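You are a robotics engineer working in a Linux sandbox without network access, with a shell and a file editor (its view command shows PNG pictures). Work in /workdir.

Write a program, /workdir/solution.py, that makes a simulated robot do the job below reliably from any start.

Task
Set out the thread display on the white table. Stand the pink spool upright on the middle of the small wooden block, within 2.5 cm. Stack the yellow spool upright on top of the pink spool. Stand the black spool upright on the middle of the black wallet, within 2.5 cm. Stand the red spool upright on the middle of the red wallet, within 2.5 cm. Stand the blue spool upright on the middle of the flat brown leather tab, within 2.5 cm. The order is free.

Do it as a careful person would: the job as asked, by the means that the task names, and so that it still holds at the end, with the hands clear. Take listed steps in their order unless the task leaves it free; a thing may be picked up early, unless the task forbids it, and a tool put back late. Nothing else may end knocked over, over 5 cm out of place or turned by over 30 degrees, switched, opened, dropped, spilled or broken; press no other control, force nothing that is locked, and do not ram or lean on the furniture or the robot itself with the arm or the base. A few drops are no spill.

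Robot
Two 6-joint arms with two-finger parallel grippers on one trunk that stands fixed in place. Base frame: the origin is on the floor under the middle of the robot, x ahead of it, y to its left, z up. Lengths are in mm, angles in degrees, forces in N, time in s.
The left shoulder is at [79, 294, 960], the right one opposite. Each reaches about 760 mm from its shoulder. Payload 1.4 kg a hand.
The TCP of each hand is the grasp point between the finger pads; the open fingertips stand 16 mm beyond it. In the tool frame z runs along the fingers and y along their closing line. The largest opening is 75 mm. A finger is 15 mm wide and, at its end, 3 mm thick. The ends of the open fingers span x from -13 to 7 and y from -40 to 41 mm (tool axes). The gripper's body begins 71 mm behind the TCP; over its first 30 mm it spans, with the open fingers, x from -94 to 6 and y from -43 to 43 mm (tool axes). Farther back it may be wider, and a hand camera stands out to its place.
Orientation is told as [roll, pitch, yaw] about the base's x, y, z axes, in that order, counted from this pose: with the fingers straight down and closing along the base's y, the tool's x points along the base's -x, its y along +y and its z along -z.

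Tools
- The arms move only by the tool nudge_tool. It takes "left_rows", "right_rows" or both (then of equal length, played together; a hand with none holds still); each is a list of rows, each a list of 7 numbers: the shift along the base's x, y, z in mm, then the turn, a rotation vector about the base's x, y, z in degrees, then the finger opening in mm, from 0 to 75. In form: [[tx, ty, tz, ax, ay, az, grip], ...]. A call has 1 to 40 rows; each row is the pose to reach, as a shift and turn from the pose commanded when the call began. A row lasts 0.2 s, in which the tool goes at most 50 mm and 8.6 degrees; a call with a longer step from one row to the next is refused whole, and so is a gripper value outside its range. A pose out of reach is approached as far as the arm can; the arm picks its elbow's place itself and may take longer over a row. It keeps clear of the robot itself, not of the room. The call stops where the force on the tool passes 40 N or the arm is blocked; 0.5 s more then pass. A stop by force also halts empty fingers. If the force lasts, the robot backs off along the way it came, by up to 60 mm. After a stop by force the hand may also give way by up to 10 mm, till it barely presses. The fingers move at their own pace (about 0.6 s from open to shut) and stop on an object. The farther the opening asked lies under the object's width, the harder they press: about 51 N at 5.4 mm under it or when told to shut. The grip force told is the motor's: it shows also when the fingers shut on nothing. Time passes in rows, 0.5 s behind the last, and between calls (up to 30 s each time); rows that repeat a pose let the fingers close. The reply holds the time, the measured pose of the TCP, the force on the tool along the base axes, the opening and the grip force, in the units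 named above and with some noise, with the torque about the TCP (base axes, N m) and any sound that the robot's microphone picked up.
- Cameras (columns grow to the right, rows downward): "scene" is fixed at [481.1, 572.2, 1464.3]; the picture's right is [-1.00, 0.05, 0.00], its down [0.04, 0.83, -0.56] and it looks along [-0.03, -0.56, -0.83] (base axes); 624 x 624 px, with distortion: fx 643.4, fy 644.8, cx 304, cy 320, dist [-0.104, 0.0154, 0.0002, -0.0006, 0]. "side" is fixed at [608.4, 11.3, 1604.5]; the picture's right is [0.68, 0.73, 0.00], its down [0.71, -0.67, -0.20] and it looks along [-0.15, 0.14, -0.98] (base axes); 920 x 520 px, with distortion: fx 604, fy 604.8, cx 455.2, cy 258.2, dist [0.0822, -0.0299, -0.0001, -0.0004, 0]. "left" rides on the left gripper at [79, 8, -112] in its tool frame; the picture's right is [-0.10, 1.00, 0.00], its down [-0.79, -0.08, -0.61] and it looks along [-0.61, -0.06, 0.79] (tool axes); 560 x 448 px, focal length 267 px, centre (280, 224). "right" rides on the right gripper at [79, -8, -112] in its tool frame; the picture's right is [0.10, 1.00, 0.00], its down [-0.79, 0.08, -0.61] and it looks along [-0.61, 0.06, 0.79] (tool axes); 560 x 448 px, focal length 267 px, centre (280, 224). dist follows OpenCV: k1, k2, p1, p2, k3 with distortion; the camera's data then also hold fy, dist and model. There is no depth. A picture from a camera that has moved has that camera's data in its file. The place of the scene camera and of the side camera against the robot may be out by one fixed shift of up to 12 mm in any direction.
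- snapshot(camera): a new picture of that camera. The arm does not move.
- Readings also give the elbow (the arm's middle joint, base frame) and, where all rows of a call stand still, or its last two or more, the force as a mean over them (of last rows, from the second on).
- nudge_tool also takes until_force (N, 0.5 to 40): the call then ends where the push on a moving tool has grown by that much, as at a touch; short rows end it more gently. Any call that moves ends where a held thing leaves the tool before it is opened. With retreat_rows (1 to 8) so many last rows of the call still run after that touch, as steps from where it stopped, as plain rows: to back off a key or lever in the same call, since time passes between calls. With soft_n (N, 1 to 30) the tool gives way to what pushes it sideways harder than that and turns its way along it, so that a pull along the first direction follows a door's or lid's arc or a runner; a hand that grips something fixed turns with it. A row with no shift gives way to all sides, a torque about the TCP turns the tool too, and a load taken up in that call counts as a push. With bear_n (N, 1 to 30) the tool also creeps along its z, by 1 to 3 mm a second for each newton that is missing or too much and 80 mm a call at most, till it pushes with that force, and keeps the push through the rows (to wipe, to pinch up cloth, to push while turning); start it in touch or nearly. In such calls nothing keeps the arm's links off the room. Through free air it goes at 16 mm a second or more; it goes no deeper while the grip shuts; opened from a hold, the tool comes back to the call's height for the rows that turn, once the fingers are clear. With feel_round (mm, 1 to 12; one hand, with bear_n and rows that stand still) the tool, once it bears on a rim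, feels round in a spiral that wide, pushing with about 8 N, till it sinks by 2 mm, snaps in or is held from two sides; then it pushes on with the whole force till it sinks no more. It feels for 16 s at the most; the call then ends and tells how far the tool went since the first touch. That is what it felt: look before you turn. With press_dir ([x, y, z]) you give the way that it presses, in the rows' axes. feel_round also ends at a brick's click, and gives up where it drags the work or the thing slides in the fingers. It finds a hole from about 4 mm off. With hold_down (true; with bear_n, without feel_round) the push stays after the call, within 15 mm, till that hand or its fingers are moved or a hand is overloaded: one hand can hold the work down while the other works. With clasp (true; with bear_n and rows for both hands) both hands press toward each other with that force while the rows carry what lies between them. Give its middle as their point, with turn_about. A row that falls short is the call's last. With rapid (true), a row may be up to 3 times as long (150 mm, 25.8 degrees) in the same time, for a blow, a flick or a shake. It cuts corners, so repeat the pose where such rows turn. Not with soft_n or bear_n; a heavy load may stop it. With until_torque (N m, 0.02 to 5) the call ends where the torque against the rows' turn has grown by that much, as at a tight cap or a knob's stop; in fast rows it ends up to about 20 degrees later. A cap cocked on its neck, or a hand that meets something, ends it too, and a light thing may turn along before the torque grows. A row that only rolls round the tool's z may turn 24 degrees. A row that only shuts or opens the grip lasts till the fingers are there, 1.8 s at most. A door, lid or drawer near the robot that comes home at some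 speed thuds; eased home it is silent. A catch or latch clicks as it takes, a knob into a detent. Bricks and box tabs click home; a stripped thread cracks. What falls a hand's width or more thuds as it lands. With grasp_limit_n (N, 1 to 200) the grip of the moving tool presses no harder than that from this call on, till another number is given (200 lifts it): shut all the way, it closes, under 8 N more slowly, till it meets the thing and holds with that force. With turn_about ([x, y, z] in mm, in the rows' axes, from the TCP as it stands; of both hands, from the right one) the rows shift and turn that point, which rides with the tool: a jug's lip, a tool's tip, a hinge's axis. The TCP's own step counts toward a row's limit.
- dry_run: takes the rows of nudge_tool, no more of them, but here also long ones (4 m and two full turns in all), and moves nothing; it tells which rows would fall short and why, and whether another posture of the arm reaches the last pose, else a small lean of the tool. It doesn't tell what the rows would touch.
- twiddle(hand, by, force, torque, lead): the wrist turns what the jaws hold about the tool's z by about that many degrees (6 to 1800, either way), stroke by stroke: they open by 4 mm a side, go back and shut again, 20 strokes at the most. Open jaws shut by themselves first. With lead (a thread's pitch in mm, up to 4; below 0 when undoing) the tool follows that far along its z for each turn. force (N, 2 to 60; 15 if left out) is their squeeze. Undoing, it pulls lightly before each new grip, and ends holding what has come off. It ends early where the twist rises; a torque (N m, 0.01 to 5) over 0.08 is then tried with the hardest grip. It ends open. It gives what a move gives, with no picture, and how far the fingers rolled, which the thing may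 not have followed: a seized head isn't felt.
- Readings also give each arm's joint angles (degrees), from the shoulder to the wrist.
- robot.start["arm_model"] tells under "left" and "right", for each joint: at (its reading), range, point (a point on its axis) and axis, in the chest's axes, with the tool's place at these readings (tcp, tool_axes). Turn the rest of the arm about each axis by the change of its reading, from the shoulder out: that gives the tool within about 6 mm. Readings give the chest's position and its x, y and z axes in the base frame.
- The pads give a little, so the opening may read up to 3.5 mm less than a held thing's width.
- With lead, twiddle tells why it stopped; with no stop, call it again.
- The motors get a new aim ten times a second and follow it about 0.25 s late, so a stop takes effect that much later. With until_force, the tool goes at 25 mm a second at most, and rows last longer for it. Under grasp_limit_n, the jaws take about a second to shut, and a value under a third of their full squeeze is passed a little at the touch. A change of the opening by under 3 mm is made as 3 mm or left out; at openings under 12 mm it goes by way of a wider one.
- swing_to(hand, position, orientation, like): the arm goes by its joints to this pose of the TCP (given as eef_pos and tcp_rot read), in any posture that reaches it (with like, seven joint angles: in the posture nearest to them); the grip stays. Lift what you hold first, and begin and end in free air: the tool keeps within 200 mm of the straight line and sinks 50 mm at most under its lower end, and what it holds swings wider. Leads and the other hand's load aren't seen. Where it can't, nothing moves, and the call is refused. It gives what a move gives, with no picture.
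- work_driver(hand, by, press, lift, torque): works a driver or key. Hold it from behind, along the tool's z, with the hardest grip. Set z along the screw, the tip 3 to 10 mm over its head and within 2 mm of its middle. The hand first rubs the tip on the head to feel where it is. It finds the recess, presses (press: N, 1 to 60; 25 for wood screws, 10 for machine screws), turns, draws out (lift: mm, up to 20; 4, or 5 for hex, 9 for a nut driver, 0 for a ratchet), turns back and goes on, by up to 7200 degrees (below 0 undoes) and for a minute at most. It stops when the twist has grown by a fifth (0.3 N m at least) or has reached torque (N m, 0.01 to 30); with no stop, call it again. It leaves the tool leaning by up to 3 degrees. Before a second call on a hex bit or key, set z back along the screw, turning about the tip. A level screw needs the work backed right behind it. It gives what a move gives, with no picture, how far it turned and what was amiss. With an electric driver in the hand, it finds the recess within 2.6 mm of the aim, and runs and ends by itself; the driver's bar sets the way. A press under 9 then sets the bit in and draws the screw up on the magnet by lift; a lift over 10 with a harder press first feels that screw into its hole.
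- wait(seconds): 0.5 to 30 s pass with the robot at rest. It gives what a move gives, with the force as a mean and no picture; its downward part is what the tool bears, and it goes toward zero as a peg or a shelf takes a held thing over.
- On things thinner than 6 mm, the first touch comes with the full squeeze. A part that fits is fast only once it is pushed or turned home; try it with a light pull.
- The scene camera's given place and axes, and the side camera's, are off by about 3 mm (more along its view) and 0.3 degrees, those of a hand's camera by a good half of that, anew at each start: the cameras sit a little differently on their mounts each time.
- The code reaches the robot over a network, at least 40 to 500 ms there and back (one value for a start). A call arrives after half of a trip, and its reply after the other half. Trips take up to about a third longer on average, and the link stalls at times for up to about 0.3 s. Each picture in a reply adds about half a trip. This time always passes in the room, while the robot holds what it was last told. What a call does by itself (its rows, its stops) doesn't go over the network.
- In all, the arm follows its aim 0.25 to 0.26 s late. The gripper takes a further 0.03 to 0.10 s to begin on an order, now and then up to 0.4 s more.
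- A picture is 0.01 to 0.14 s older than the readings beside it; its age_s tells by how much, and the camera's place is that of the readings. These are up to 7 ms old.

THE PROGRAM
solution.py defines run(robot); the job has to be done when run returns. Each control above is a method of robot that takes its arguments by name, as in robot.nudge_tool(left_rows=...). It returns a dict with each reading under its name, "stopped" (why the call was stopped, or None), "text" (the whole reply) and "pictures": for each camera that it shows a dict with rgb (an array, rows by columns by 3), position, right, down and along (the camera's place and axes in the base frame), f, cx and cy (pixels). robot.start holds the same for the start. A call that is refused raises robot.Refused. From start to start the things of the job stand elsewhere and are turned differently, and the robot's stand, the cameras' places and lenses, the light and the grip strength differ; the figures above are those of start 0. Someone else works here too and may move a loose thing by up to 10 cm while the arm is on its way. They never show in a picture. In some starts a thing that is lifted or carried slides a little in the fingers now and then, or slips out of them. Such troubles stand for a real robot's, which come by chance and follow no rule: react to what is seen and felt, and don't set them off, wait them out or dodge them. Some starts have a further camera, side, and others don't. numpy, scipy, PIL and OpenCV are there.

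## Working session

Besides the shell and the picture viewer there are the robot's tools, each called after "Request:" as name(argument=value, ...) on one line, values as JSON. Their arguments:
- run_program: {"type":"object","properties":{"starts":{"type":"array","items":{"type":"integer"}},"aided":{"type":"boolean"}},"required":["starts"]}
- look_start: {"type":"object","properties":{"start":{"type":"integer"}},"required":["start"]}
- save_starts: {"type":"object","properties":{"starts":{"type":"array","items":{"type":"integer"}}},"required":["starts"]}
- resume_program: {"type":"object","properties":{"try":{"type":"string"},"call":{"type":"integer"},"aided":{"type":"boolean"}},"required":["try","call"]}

Start 0 reads:
clock: 0.0
left_eef_pos: [338.4, 201.1, 965.1]
left_tcp_rot: [0.5, 0.6, -0.1]
left_ft_force: [0.1, 0.3, 1.2]
left_moment: [0.03, 0.02, -0.03]
left_grip_width: 75.1
left_finger_force: 0.1
left_joint angles: [17.2, 15.0, 0.0, 91.1, 74.7, 90.3, 17.1]
left_elbow: [143.9, 274.0, 1214.9]
right_eef_pos: [318.6, -95.4, 941.7]
right_tcp_rot: [0.5, 0.1, 0.1]
right_ft_force: [-0.4, 0.3, 0.0]
right_moment: [0.02, 0.01, 0.0]
right_grip_width: 75.1
right_finger_force: 0.0
right_joint angles: [33.9, 20.8, 0.0, 88.6, 70.4, 89.5, 33.8]
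right_elbow: [154.0, -236.9, 1206.9]
chest position: [-0.1, -0.1, 960.0]
chest axes: [[1.0, -0.0004, 0.0], [0.0004, 1.0, 0.0], [0.0, 0.0, 1.0]]
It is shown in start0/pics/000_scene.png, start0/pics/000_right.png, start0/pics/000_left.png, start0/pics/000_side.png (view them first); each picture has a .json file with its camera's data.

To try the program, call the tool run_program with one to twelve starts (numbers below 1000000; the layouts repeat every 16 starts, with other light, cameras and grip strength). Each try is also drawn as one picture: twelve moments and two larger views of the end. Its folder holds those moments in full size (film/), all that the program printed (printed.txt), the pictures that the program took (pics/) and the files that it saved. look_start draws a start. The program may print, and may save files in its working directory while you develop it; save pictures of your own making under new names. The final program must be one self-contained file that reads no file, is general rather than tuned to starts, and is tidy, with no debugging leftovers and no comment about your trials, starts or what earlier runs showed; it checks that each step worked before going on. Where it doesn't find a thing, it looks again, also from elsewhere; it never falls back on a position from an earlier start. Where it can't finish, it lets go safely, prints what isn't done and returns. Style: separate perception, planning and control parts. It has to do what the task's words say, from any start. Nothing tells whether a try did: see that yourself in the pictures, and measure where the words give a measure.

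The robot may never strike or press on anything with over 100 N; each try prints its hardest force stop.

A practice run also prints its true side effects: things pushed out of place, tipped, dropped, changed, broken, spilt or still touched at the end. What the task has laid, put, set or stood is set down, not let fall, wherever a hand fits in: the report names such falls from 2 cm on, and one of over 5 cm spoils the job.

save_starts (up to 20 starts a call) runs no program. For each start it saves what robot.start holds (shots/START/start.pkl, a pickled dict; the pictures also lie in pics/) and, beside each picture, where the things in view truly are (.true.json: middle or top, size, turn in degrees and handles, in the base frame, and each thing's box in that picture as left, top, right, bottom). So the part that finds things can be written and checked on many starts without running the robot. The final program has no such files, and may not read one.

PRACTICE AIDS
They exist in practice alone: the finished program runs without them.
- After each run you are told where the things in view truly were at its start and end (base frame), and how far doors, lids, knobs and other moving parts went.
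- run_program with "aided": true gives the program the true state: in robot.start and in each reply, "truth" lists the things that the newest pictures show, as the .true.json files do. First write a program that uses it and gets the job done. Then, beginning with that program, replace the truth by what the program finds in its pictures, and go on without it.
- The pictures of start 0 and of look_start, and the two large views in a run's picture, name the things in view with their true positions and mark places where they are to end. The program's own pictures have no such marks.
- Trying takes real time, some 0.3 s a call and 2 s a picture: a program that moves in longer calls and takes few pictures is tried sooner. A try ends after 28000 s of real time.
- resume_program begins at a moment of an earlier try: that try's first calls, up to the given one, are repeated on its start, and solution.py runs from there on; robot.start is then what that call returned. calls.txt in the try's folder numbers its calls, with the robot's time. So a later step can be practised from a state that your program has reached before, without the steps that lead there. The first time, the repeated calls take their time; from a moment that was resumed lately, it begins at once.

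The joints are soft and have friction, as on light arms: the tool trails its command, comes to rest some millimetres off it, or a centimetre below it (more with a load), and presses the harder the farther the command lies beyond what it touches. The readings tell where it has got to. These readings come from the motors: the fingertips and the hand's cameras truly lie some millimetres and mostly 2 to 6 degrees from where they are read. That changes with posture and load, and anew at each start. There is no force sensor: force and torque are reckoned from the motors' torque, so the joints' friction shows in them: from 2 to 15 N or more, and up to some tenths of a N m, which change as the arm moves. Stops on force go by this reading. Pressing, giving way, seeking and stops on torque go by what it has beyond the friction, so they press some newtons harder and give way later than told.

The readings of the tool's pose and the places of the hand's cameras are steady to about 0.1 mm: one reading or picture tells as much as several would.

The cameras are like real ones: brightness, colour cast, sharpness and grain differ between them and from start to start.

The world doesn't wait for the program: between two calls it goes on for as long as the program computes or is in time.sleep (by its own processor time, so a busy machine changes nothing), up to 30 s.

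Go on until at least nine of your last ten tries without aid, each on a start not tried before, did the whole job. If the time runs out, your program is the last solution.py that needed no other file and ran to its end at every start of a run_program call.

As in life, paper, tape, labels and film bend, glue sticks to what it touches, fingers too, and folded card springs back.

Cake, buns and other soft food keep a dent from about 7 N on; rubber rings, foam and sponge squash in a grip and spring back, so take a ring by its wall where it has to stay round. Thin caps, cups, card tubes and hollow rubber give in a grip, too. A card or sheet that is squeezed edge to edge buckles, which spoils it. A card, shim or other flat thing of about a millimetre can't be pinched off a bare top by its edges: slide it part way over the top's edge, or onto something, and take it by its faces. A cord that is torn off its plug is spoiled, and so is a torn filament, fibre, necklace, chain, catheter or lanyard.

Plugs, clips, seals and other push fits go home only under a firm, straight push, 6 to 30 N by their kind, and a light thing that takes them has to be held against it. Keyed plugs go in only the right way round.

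```bash
cd /workdir; ls -laR . | head -50; cat start0/pics/*.json; nproc; python3 -V; python3 -c "import cv2, scipy, numpy; print(cv2.__version__, scipy.__version__, numpy.__version__)"
```

```text
.:
total 16
drwxr-xr-x  4 agent agent 4096 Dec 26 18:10 .
drwxr-xr-x 22 root  root  4096 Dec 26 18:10 ..
drwxr-xr-x  2 agent agent 4096 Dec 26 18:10 pics
drwxr-xr-x  3 agent agent 4096 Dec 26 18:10 start0

./pics:
total 8
drwxr-xr-x 2 agent agent 4096 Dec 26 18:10 .
drwxr-xr-x 4 agent agent 4096 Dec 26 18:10 ..

./start0:
total 12
drwxr-xr-x 3 agent agent 4096 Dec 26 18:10 .
drwxr-xr-x 4 agent agent 4096 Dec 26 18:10 ..
drwxr-xr-x 2 agent agent 4096 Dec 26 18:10 pics

./start0/pics:
total 1996
drwxr-xr-x 2 agent agent   4096 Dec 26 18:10 .
drwxr-xr-x 3 agent agent   4096 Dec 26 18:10 ..
-rw-r--r-- 1 agent agent    196 Jan  1  1970 000_left.json
-rw-r--r-- 1 agent agent 361987 Jan  1  1970 000_left.png
-rw-r--r-- 1 agent agent    196 Jan  1  1970 000_right.json
-rw-r--r-- 1 agent agent 409536 Jan  1  1970 000_right.png
-rw-r--r-- 1 agent agent    273 Jan  1  1970 000_scene.json
-rw-r--r-- 1 agent agent 602874 Jan  1  1970 000_scene.png
-rw-r--r-- 1 agent agent    270 Jan  1  1970 000_side.json
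-rw-r--r-- 1 agent agent 635059 Jan  1  1970 000_side.png
{"position": [259.8, 208.5, 1077.6], "right": [0.1014, 0.9949, 0.0072], "down": [0.793, -0.0852, 0.6033], "along": [0.6008, -0.0554, -0.7974], "f": 267.1, "cx": 280.0, "cy": 224.0, "age_s": 0.049}{"position": [240.5, -104.5, 1055.9], "right": [-0.0983, 0.9951, 0.0089], "down": [0.788, 0.0724, 0.6114], "along": [0.6078, 0.0671, -0.7912], "f": 267.1, "cx": 280.0, "cy": 224.0, "age_s": 0.026}{"position": [481.1, 572.2, 1464.3], "right": [-0.9989, 0.0468, 0.0], "down": [0.0387, 0.826, -0.5623], "along": [-0.0263, -0.5617, -0.8269], "f": 643.4, "cx": 304.0, "cy": 320.0, "fy": 644.8, "dist": [-0.104, 0.0154, 0.0002, -0.0006, 0], "model": "radial", "age_s": 0.044}{"position": [608.4, 11.3, 1604.5], "right": [0.6838, 0.7297, 0.0], "down": [0.715, -0.67, -0.1995], "along": [-0.1456, 0.1364, -0.9799], "f": 604.0, "cx": 455.2, "cy": 258.2, "fy": 604.8, "dist": [0.0822, -0.0299, -0.0001, -0.0004, 0], "model": "radial", "age_s": 0.04}2
Python 3.13.15
4.12.0 1.16.1 2.3.5
```

View /workdir/start0/pics/000_scene.png

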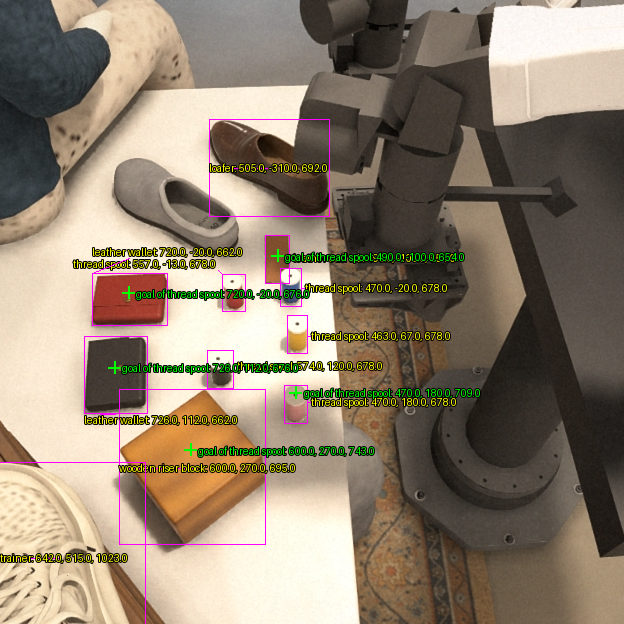

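View /workdir/start0/pics/000_side.png

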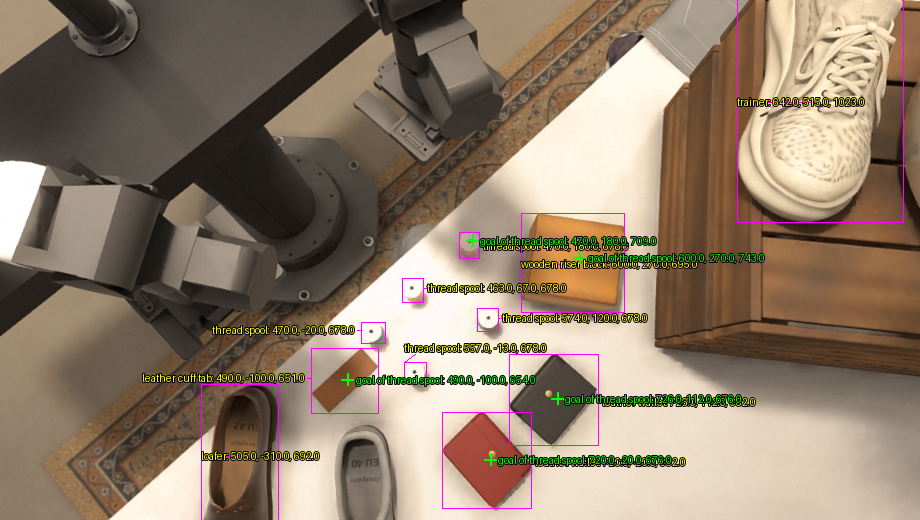

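View /workdir/start0/pics/000_left.png

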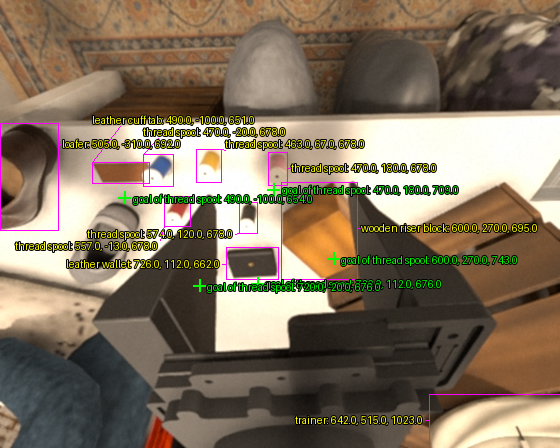

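View /workdir/start0/pics/000_right.png

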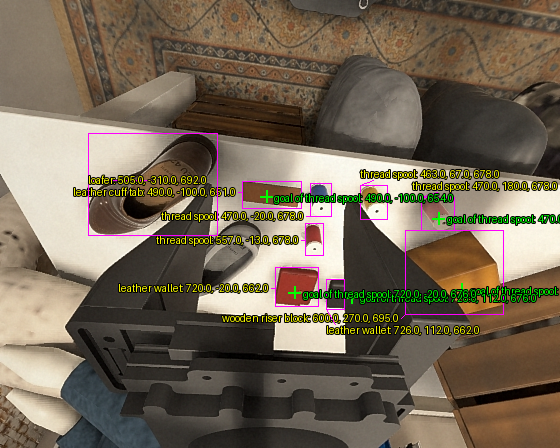

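Request:
save_starts(starts=[0,1,2,3,4,5,6,7,8,9,10,11,12,13,14,15,16,17,18,19])

```text
shots/0: start.pkl, pics/000_scene.true.json, pics/000_right.true.json, pics/000_left.true.json, pics/000_side.true.json
shots/1: start.pkl, pics/000_scene.true.json, pics/000_right.true.json, pics/000_left.true.json, pics/000_side.true.json
shots/2: start.pkl, pics/000_scene.true.json, pics/000_right.true.json, pics/000_left.true.json, pics/000_side.true.json
shots/3: start.pkl, pics/000_scene.true.json, pics/000_right.true.json, pics/000_left.true.json, pics/000_side.true.json
shots/4: start.pkl, pics/000_scene.true.json, pics/000_right.true.json, pics/000_left.true.json, pics/000_side.true.json
shots/5: start.pkl, pics/000_scene.true.json, pics/000_right.true.json, pics/000_left.true.json, pics/000_side.true.json
shots/6: start.pkl, pics/000_scene.true.json, pics/000_right.true.json, pics/000_left.true.json, pics/000_side.true.json
shots/7: start.pkl, pics/000_scene.true.json, pics/000_right.true.json, pics/000_left.true.json, pics/000_side.true.json
shots/8: start.pkl, pics/000_scene.true.json, pics/000_right.true.json, pics/000_left.true.json, pics/000_side.true.json
shots/9: start.pkl, pics/000_scene.true.json, pics/000_right.true.json, pics/000_left.true.json, pics/000_side.true.json
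shots/10: start.pkl, pics/000_scene.true.json, pics/000_right.true.json, pics/000_left.true.json, pics/000_side.true.json
shots/11: start.pkl, pics/000_scene.true.json, pics/000_right.true.json, pics/000_left.true.json, pics/000_side.true.json
shots/12: start.pkl, pics/000_scene.true.json, pics/000_right.true.json, pics/000_left.true.json, pics/000_side.true.json
shots/13: start.pkl, pics/000_scene.true.json, pics/000_right.true.json, pics/000_left.true.json, pics/000_side.true.json
shots/14: start.pkl, pics/000_scene.true.json, pics/000_right.true.json, pics/000_left.true.json, pics/000_side.true.json
shots/15: start.pkl, pics/000_scene.true.json, pics/000_right.true.json, pics/000_left.true.json, pics/000_side.true.json
shots/16: start.pkl, pics/000_scene.true.json, pics/000_right.true.json, pics/000_left.true.json, pics/000_side.true.json
shots/17: start.pkl, pics/000_scene.true.json, pics/000_right.true.json, pics/000_left.true.json, pics/000_side.true.json
shots/18: start.pkl, pics/000_scene.true.json, pics/000_right.true.json, pics/000_left.true.json, pics/000_side.true.json
shots/19: start.pkl, pics/000_scene.true.json, pics/000_right.true.json, pics/000_left.true.json, pics/000_side.true.json
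```

```bash
cd /workdir; ls shots/0 shots/0/pics; cat shots/0/pics/000_scene.true.json; echo; python3 -c "
import pickle, numpy as np
s=pickle.load(open('shots/0/start.pkl','rb'))
for k,v in s.items():
    if k=='pictures':
        for c,p in v.items(): print(c,{kk:(vv if kk!='rgb' else vv.shape) for kk,vv in p.items()})
    else: print(k,':',v)
"
```

```text
shots/0:
pics
start.pkl

shots/0/pics:
000_left.json
000_left.png
000_left.true.json
000_right.json
000_right.png
000_right.true.json
000_scene.json
000_scene.png
000_scene.true.json
000_side.json
000_side.png
000_side.true.json
{"time_s": 0.0, "things": [{"name": "thread spool", "centre": [470.0, 180.0, 678.0], "size": [30.0, 29.0, 56.0], "yaw": 46.0, "tilt": 0, "foot_top_z": [650.0, 706.0], "box": [284, 385, 307, 423]}, {"name": "wooden riser block", "centre": [600.0, 270.0, 695.0], "size": [130.0, 120.0, 90.0], "yaw": -142.0, "tilt": 0, "foot_top_z": [650.0, 740.0], "box": [119, 389, 265, 544]}, {"name": "thread spool", "centre": [463.0, 67.0, 678.0], "size": [30.0, 29.0, 56.0], "yaw": -171.0, "tilt": 0, "foot_top_z": [650.0, 706.0], "box": [287, 315, 307, 353]}, {"name": "thread spool", "centre": [574.0, 120.0, 678.0], "size": [30.0, 29.0, 56.0], "yaw": -83.0, "tilt": 0, "foot_top_z": [650.0, 706.0], "box": [207, 350, 233, 388]}, {"name": "leather wallet", "centre": [726.0, 112.0, 662.0], "size": [110.0, 85.0, 24.0], "yaw": -85.0, "tilt": 0, "foot_top_z": [650.0, 673.0], "box": [84, 336, 147, 413]}, {"name": "thread spool", "centre": [557.0, -13.0, 678.0], "size": [30.0, 29.0, 56.0], "yaw": -39.0, "tilt": 0, "foot_top_z": [650.0, 706.0], "box": [222, 274, 245, 311]}, {"name": "leather wallet", "centre": [720.0, -20.0, 662.0], "size": [110.0, 85.0, 24.0], "yaw": 180.0, "tilt": 0, "foot_top_z": [650.0, 673.0], "box":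 [92, 273, 167, 325]}, {"name": "thread spool", "centre": [470.0, -20.0, 678.0], "size": [30.0, 29.0, 56.0], "yaw": 180.0, "tilt": 0, "foot_top_z": [650.0, 706.0], "box": [280, 268, 301, 306]}, {"name": "leather cuff tab", "centre": [490.0, -100.0, 651.0], "size": [40.0, 100.0, 3.0], "yaw": 180.0, "tilt": 0, "foot_top_z": [650.0, 653.0], "box": [265, 235, 289, 283]}, {"name": "loafer", "centre": [505.0, -310.0, 692.0], "size": [297.0, 102.0, 83.0], "yaw": -48.0, "tilt": 0, "foot_top_z": [650.0, 733.0], "box": [209, 119, 329, 216]}, {"name": "trainer", "centre": [642.0, 515.0, 1023.0], "size": [298.0, 122.0, 126.0], "yaw": -52.0, "tilt": 0, "foot_top_z": [960.0, 1086.0], "box": [-27, 462, 145, 651]}]}
stopped : None
text : clock: 0.0
left_eef_pos: [338.4, 201.1, 965.1]
left_tcp_rot: [0.5, 0.6, -0.1]
left_ft_force: [0.1, 0.3, 1.2]
left_moment: [0.03, 0.02, -0.03]
left_grip_width: 75.1
left_finger_force: 0.1
left_joint angles: [17.2, 15.0, 0.0, 91.1, 74.7, 90.3, 17.1]
left_elbow: [143.9, 274.0, 1214.9]
right_eef_pos: [318.6, -95.4, 941.7]
right_tcp_rot: [0.5, 0.1, 0.1]
right_ft_force: [-0.4, 0.3, 0.0]
right_moment: [0.02, 0.01, 0.0]
right_grip_width: 75.1
right_finger_force: 0.0
right_joint angles: [33.9, 20.8, 0.0, 88.6, 70.4, 89.5, 33.8]
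right_elbow: [154.0, -236.9, 1206.9]
chest position: [-0.1, -0.1, 960.0]
chest axes: [[1.0, -0.0004, 0.0], [0.0004, 1.0, 0.0], [0.0, 0.0, 1.0]]
clock : 0.0
left_eef_pos : [338.4, 201.1, 965.1]
left_tcp_rot : [0.5, 0.6, -0.1]
left_ft_force : [0.1, 0.3, 1.2]
left_moment : [0.03, 0.02, -0.03]
left_grip_width : 75.1
left_finger_force : 0.1
left_joint angles : [17.2, 15.0, 0.0, 91.1, 74.7, 90.3, 17.1]
left_elbow : [143.9, 274.0, 1214.9]
right_eef_pos : [318.6, -95.4, 941.7]
right_tcp_rot : [0.5, 0.1, 0.1]
right_ft_force : [-0.4, 0.3, 0.0]
right_moment : [0.02, 0.01, 0.0]
right_grip_width : 75.1
right_finger_force : 0.0
right_joint angles : [33.9, 20.8, 0.0, 88.6, 70.4, 89.5, 33.8]
right_elbow : [154.0, -236.9, 1206.9]
chest position : [-0.1, -0.1, 960.0]
chest axes : [[1.0, -0.0004, 0.0], [0.0004, 1.0, 0.0], [0.0, 0.0, 1.0]]
scene {'position': array([ 481.1,  572.2, 1464.3]), 'right': array([-0.9989,  0.0468,  0.    ]), 'down': array([ 0.0387,  0.826 , -0.5623]), 'along': array([-0.0263, -0.5617, -0.8269]), 'f': 643.4, 'cx': 304.0, 'cy': 320.0, 'fy': 644.8, 'dist': array([-0.104 ,  0.0154,  0.0002, -0.0006,  0.    ]), 'model': 'radial', 'age_s': 0.044, 'rgb': (624, 624, 3)}
right {'position': array([ 240.5, -104.5, 1055.9]), 'right': array([-0.0983,  0.9951,  0.0089]), 'down': array([0.788 , 0.0724, 0.6114]), 'along': array([ 0.6078,  0.0671, -0.7912]), 'f': 267.1, 'cx': 280.0, 'cy': 224.0, 'age_s': 0.026, 'rgb': (448, 560, 3)}
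left {'position': array([ 259.8,  208.5, 1077.6]), 'right': array([0.1014, 0.9949, 0.0072]), 'down': array([ 0.793 , -0.0852,  0.6033]), 'along': array([ 0.6008, -0.0554, -0.7974]), 'f': 267.1, 'cx': 280.0, 'cy': 224.0, 'age_s': 0.049, 'rgb': (448, 560, 3)}
side {'position': array([ 608.4,   11.3, 1604.5]), 'right': array([0.6838, 0.7297, 0.    ]), 'down': array([ 0.715 , -0.67  , -0.1995]), 'along': array([-0.1456,  0.1364, -0.9799]), 'f': 604.0, 'cx': 455.2, 'cy': 258.2, 'fy': 604.8, 'dist': array([ 0.0822, -0.0299, -0.0001, -0.0004,  0.    ]), 'model': 'radial', 'age_s': 0.04, 'rgb': (520, 920, 3)}
arm_model : {'left': {'at': [17.19, 14.99, 0.0, 91.05, 74.66, 90.31, 17.07], 'range': [[-148.0, 173.0], [-88.0, 118.0], [0.0, 0.0], [2.0, 175.0], [-88.0, 88.0], [2.0, 178.0], [-118.0, 118.0]], 'point': [[60.0, 300.0, -40.9], [79.1, 294.1, 0.0], [79.1, 294.1, 0.0], [144.3, 273.9, 255.0], [385.1, 199.4, 245.0], [422.0, 188.0, 170.5], [383.9, 200.0, 135.7]], 'axis': [[0.0, 0.0, -1.0], [0.2956, 0.9553, 0.0], [0.0, 0.0, 0.0], [0.2956, 0.9553, 0.0], [0.2956, 0.9553, 0.0], [0.9553, -0.2956, -0.0123], [0.0102, -0.0088, 0.9999]], 'slides': [False, False, False, False, False, False, False], 'tcp': [338.6, 201.2, 5.1], 'tool_axes': [[-0.9999, 0.0021, 0.0102], [0.0021, 1.0, 0.0088], [-0.0102, 0.0088, -0.9999]]}, 'right': {'at': [33.89, 20.79, 0.0, 88.63, 70.37, 89.52, 33.75], 'range': [[-148.0, 173.0], [-88.0, 118.0], [0.0, 0.0], [2.0, 175.0], [-88.0, 88.0], [2.0, 178.0], [-118.0, 118.0]], 'point': [[60.0, -300.0, -40.9], [76.6, -288.8, 0.0], [76.6, -288.8, 0.0], [154.4, -236.6, 246.8], [362.7, -96.6, 222.0], [395.8, -74.5, 148.1], [362.9, -96.2, 112.7]], 'axis': [[0.0, 0.0, 1.0], [-0.5576, 0.8301, 0.0], [0.0, 0.0, 0.0], [-0.5576, 0.8301, 0.0], [-0.5576, 0.8301, 0.0], [-0.8301, -0.5576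, -0.0038], [-0.0015, 0.009, -1.0]], 'slides': [False, False, False, False, False, False, False], 'tcp': [318.7, -95.1, -18.3], 'tool_axes': [[-1.0, -0.0024, 0.0015], [-0.0024, 1.0, 0.009], [-0.0015, 0.009, -1.0]]}}
```

```bash
cd /workdir; cat > /tmp/m.py <<'E'
import pickle, numpy as np, json, cv2, glob
for cam in ['scene','side','left','right']:
    ims=[]
    for i in range(20):
        s=pickle.load(open(f'shots/{i}/start.pkl','rb'))
        if cam in s['pictures']:
            im=s['pictures'][cam]['rgb'][:,:,::-1].copy()
        else: continue
        im=cv2.resize(im,None,fx=400/im.shape[1],fy=400/im.shape[1],interpolation=cv2.INTER_AREA)
        im=cv2.copyMakeBorder(im,0,max(0,400-im.shape[0]),0,0,cv2.BORDER_CONSTANT)[:400]
        cv2.putText(im,str(i),(5,25),0,0.9,(0,255,0),2)
        ims.append(im)
    while len(ims)%5: ims.append(ims[0]*0)
    cv2.imwrite(f'/tmp/all_{cam}.png',np.vstack([np.hstack(ims[k:k+5]) for k in range(0,len(ims),5)]))
for i in range(20):
    s=pickle.load(open(f'shots/{i}/start.pkl','rb'))
    print(i, list(s['pictures']), s['left_eef_pos'], s['right_eef_pos'], s['chest position'], s['pictures']['scene']['position'], s['pictures']['scene']['rgb'].shape, s['pictures']['scene']['f'])
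    T={}
    for f in glob.glob(f'shots/{i}/pics/*.true.json'):
        for t in json.load(open(f))['things']:
            T[(t['name'],tuple(t['centre']))]=t
    for k,t in sorted(T.items()): print('    ',t['name'],t['centre'],t['size'],t['yaw'],t['foot_top_z'])
E
python3 /tmp/m.py
```

```text
0 ['scene', 'right', 'left', 'side'] [338.4, 201.1, 965.1] [318.6, -95.4, 941.7] [-0.1, -0.1, 960.0] [ 481.1  572.2 1464.3] (624, 624, 3) 643.4
     leather cuff tab [490.0, -100.0, 651.0] [40.0, 100.0, 3.0] 180.0 [650.0, 653.0]
     leather wallet [720.0, -20.0, 662.0] [110.0, 85.0, 24.0] 180.0 [650.0, 673.0]
     leather wallet [726.0, 112.0, 662.0] [110.0, 85.0, 24.0] -85.0 [650.0, 673.0]
     loafer [505.0, -310.0, 692.0] [297.0, 102.0, 83.0] -48.0 [650.0, 733.0]
     thread spool [463.0, 67.0, 678.0] [30.0, 29.0, 56.0] -171.0 [650.0, 706.0]
     thread spool [470.0, -20.0, 678.0] [30.0, 29.0, 56.0] 180.0 [650.0, 706.0]
     thread spool [470.0, 180.0, 678.0] [30.0, 29.0, 56.0] 46.0 [650.0, 706.0]
     thread spool [557.0, -13.0, 678.0] [30.0, 29.0, 56.0] -39.0 [650.0, 706.0]
     thread spool [574.0, 120.0, 678.0] [30.0, 29.0, 56.0] -83.0 [650.0, 706.0]
     trainer [642.0, 515.0, 1023.0] [298.0, 122.0, 126.0] -52.0 [960.0, 1086.0]
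     wooden riser block [600.0, 270.0, 695.0] [130.0, 120.0, 90.0] -142.0 [650.0, 740.0]
1 ['scene', 'right', 'left', 'side'] [317.4, 233.4, 1006.0] [262.4, -69.7, 975.8] [-0.0, -0.2, 960.1] [ 361.5 -436.9 1434.2] (624, 624, 3) 619.6
     leather cuff tab [407.0, -102.0, 651.0] [40.0, 100.0, 3.0] 45.0 [650.0, 653.0]
     leather wallet [670.0, -20.0, 662.0] [110.0, 85.0, 24.0] 180.0 [650.0, 673.0]
     leather wallet [670.0, 110.0, 662.0] [110.0, 85.0, 24.0] 180.0 [650.0, 673.0]
     loafer [455.0, -310.0, 692.0] [297.0, 102.0, 83.0] -48.0 [650.0, 733.0]
     thread spool [420.0, -20.0, 678.0] [30.0, 29.0, 56.0] 180.0 [650.0, 706.0]
     thread spool [420.0, 60.0, 678.0] [30.0, 29.0, 56.0] 180.0 [650.0, 706.0]
     thread spool [420.0, 194.0, 678.0] [30.0, 29.0, 56.0] -50.0 [650.0, 706.0]
     thread spool [519.0, 90.0, 678.0] [30.0, 29.0, 56.0] -122.0 [650.0, 706.0]
     thread spool [534.0, -28.0, 678.0] [30.0, 29.0, 56.0] -8.0 [650.0, 706.0]
     trainer [592.0, 515.0, 1023.0] [298.0, 122.0, 126.0] -52.0 [960.0, 1086.0]
     wooden riser block [550.0, 270.0, 695.0] [130.0, 120.0, 90.0] -142.0 [650.0, 740.0]
2 ['scene', 'right', 'left', 'side'] [304.7, 136.0, 1000.0] [258.5, -80.2, 1001.2] [0.1, 0.0, 960.0] [ 294.7 -505.1 1366.7] (624, 624, 3) 621.7
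     leather cuff tab [440.0, -150.0, 651.0] [40.0, 100.0, 3.0] 180.0 [650.0, 653.0]
     leather wallet [670.0, -70.0, 662.0] [110.0, 85.0, 24.0] 180.0 [650.0, 673.0]
     leather wallet [704.0, 54.0, 662.0] [110.0, 85.0, 24.0] -28.0 [650.0, 673.0]
     thread spool [412.0, 28.0, 678.0] [30.0, 29.0, 56.0] 22.0 [650.0, 706.0]
     thread spool [424.0, -75.0, 678.0] [30.0, 29.0, 56.0] 40.0 [650.0, 706.0]
     thread spool [428.0, 125.0, 678.0] [30.0, 29.0, 56.0] 152.0 [650.0, 706.0]
     thread spool [541.0, -84.0, 678.0] [30.0, 29.0, 56.0] 65.0 [650.0, 706.0]
     thread spool [566.0, 49.0, 678.0] [30.0, 29.0, 56.0] -82.0 [650.0, 706.0]
     trainer [592.0, 465.0, 1023.0] [298.0, 122.0, 126.0] -52.0 [960.0, 1086.0]
     wooden riser block [550.0, 220.0, 695.0] [130.0, 120.0, 90.0] -142.0 [650.0, 740.0]
3 ['scene', 'right', 'left', 'side'] [295.8, 158.6, 981.8] [307.9, -129.8, 962.5] [0.1, 0.1, 960.1] [ 534.3  594.5 1386. ] (624, 624, 3) 625.8
     leather cuff tab [440.0, -150.0, 651.0] [40.0, 100.0, 3.0] 180.0 [650.0, 653.0]
     leather wallet [670.0, -70.0, 662.0] [110.0, 85.0, 24.0] 180.0 [650.0, 673.0]
     leather wallet [676.0, 54.0, 662.0] [110.0, 85.0, 24.0] 169.0 [650.0, 673.0]
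     loafer [455.0, -360.0, 692.0] [297.0, 102.0, 83.0] -48.0 [650.0, 733.0]
     slipper [615.0, -260.0, 690.0] [275.0, 102.0, 81.0] -40.0 [650.0, 731.0]
     thread spool [413.0, 30.0, 678.0] [30.0, 29.0, 56.0] 24.0 [650.0, 706.0]
     thread spool [420.0, -70.0, 678.0] [30.0, 29.0, 56.0] 180.0 [650.0, 706.0]
     thread spool [421.0, 114.0, 678.0] [30.0, 29.0, 56.0] -19.0 [650.0, 706.0]
     thread spool [501.0, 74.0, 678.0] [30.0, 29.0, 56.0] 27.0 [650.0, 706.0]
     thread spool [510.0, -69.0, 678.0] [30.0, 29.0, 56.0] -68.0 [650.0, 706.0]
     trainer [592.0, 465.0, 1023.0] [298.0, 122.0, 126.0] -52.0 [960.0, 1086.0]
     wooden riser block [550.0, 220.0, 695.0] [130.0, 120.0, 90.0] -142.0 [650.0, 740.0]
4 ['scene', 'right', 'left', 'side'] [362.9, 156.6, 941.0] [301.8, -140.7, 966.2] [-0.0, -0.0, 960.0] [ 665.9 -578.4 1228.2] (624, 624, 3) 572.2
     leather cuff tab [440.0, -150.0, 651.0] [40.0, 100.0, 3.0] 180.0 [650.0, 653.0]
     leather wallet [662.0, -65.0, 662.0] [110.0, 85.0, 24.0] -179.0 [650.0, 673.0]
     leather wallet [670.0, 60.0, 662.0] [110.0, 85.0, 24.0] 180.0 [650.0, 673.0]
     loafer [455.0, -360.0, 692.0] [297.0, 102.0, 83.0] -48.0 [650.0, 733.0]
     thread spool [419.0, 33.0, 678.0] [30.0, 29.0, 56.0] -128.0 [650.0, 706.0]
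     thread spool [422.0, -54.0, 678.0] [30.0, 29.0, 56.0] -156.0 [650.0, 706.0]
     thread spool [430.0, 99.0, 678.0] [30.0, 29.0, 56.0] -19.0 [650.0, 706.0]
     thread spool [550.0, 49.0, 678.0] [30.0, 29.0, 56.0] 105.0 [650.0, 706.0]
     thread spool [555.0, -52.0, 678.0] [30.0, 29.0, 56.0] -52.0 [650.0, 706.0]
     trainer [592.0, 465.0, 1023.0] [298.0, 122.0, 126.0] -52.0 [960.0, 1086.0]
     wooden riser block [550.0, 220.0, 695.0] [130.0, 120.0, 90.0] -142.0 [650.0, 740.0]
5 ['scene', 'right', 'left', 'side'] [338.0, 205.1, 935.5] [368.3, -139.0, 914.8] [-0.0, 0.1, 959.9] [ 586.7 -615.1 1196.2] (624, 624, 3) 573.3
     leather cuff tab [440.0, -150.0, 651.0] [40.0, 100.0, 3.0] 180.0 [650.0, 653.0]
     leather wallet [645.0, -54.0, 662.0] [110.0, 85.0, 24.0] -174.0 [650.0, 673.0]
     leather wallet [670.0, 60.0, 662.0] [110.0, 85.0, 24.0] 180.0 [650.0, 673.0]
     loafer [455.0, -360.0, 692.0] [297.0, 102.0, 83.0] -48.0 [650.0, 733.0]
     slipper [615.0, -260.0, 690.0] [275.0, 102.0, 81.0] -40.0 [650.0, 731.0]
     thread spool [412.0, 101.0, 678.0] [30.0, 29.0, 56.0] -126.0 [650.0, 706.0]
     thread spool [420.0, -70.0, 678.0] [30.0, 29.0, 56.0] 180.0 [650.0, 706.0]
     thread spool [420.0, 22.0, 678.0] [30.0, 29.0, 56.0] -96.0 [650.0, 706.0]
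     thread spool [510.0, 65.0, 678.0] [30.0, 29.0, 56.0] -37.0 [650.0, 706.0]
     thread spool [524.0, -64.0, 678.0] [30.0, 29.0, 56.0] -70.0 [650.0, 706.0]
     trainer [592.0, 465.0, 1023.0] [298.0, 122.0, 126.0] -52.0 [960.0, 1086.0]
     wooden riser block [550.0, 220.0, 695.0] [130.0, 120.0, 90.0] -142.0 [650.0, 740.0]
6 ['scene', 'right', 'left', 'side'] [309.7, 124.8, 966.9] [356.5, -168.2, 941.5] [-0.2, -0.1, 960.0] [ 151.7  630.3 1271.2] (624, 624, 3) 571.8
     leather cuff tab [440.0, -150.0, 651.0] [40.0, 100.0, 3.0] 180.0 [650.0, 653.0]
     leather wallet [670.0, -70.0, 662.0] [110.0, 85.0, 24.0] 180.0 [650.0, 673.0]
     leather wallet [705.0, 97.0, 662.0] [110.0, 85.0, 24.0] 82.0 [650.0, 673.0]
     loafer [455.0, -360.0, 692.0] [297.0, 102.0, 83.0] -48.0 [650.0, 733.0]
     slipper [615.0, -260.0, 690.0] [275.0, 102.0, 81.0] -40.0 [650.0, 731.0]
     thread spool [420.0, -70.0, 678.0] [30.0, 29.0, 56.0] 180.0 [650.0, 706.0]
     thread spool [420.0, 10.0, 678.0] [30.0, 29.0, 56.0] 180.0 [650.0, 706.0]
     thread spool [430.0, 113.0, 678.0] [30.0, 29.0, 56.0] -64.0 [650.0, 706.0]
     thread spool [522.0, -70.0, 678.0] [30.0, 29.0, 56.0] 133.0 [650.0, 706.0]
     thread spool [541.0, 62.0, 678.0] [30.0, 29.0, 56.0] 143.0 [650.0, 706.0]
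     trainer [592.0, 465.0, 1023.0] [298.0, 122.0, 126.0] -52.0 [960.0, 1086.0]
     wooden riser block [550.0, 220.0, 695.0] [130.0, 120.0, 90.0] -142.0 [650.0, 740.0]
7 ['scene', 'right', 'left', 'side'] [302.7, 138.4, 974.3] [321.8, -83.0, 924.9] [-0.1, -0.0, 959.9] [ 535.8 -485.7 1385.1] (624, 624, 3) 597.2
     leather cuff tab [440.0, -150.0, 651.0] [40.0, 100.0, 3.0] 180.0 [650.0, 653.0]
     leather wallet [670.0, -70.0, 662.0] [110.0, 85.0, 24.0] 180.0 [650.0, 673.0]
     leather wallet [670.0, 60.0, 662.0] [110.0, 85.0, 24.0] 180.0 [650.0, 673.0]
     loafer [455.0, -360.0, 692.0] [297.0, 102.0, 83.0] -48.0 [650.0, 733.0]
     slipper [615.0, -260.0, 690.0] [275.0, 102.0, 81.0] -40.0 [650.0, 731.0]
     thread spool [420.0, 41.0, 678.0] [30.0, 29.0, 56.0] -39.0 [650.0, 706.0]
     thread spool [421.0, -53.0, 678.0] [30.0, 29.0, 56.0] -119.0 [650.0, 706.0]
     thread spool [422.0, 110.0, 678.0] [30.0, 29.0, 56.0] 155.0 [650.0, 706.0]
     thread spool [511.0, -56.0, 678.0] [30.0, 29.0, 56.0] -39.0 [650.0, 706.0]
     thread spool [530.0, 58.0, 678.0] [30.0, 29.0, 56.0] 102.0 [650.0, 706.0]
     trainer [592.0, 465.0, 1023.0] [298.0, 122.0, 126.0] -52.0 [960.0, 1086.0]
     wooden riser block [550.0, 220.0, 695.0] [130.0, 120.0, 90.0] -142.0 [650.0, 740.0]
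8 ['scene', 'right', 'left', 'side'] [267.6, 454.6, 984.3] [298.7, -148.7, 1003.3] [0.2, 0.1, 960.0] [ 893.9 -181.  1518.4] (624, 624, 3) 620.4
     leather cuff tab [440.0, -200.0, 651.0] [40.0, 100.0, 3.0] 180.0 [650.0, 653.0]
     leather wallet [670.0, -120.0, 662.0] [110.0, 85.0, 24.0] 180.0 [650.0, 673.0]
     leather wallet [694.0, 6.0, 662.0] [110.0, 85.0, 24.0] 97.0 [650.0, 673.0]
     loafer [455.0, -410.0, 692.0] [297.0, 102.0, 83.0] -48.0 [650.0, 733.0]Traceback (most recent call last):
  File "/tmp/m.py", line 22, in <module>
    for k,t in sorted(T.items()): print('    ',t['name'],t['centre'],t['size'],t['yaw'],t['foot_top_z'])
                                                                     ~^^^^^^^^
KeyError: 'size'
```

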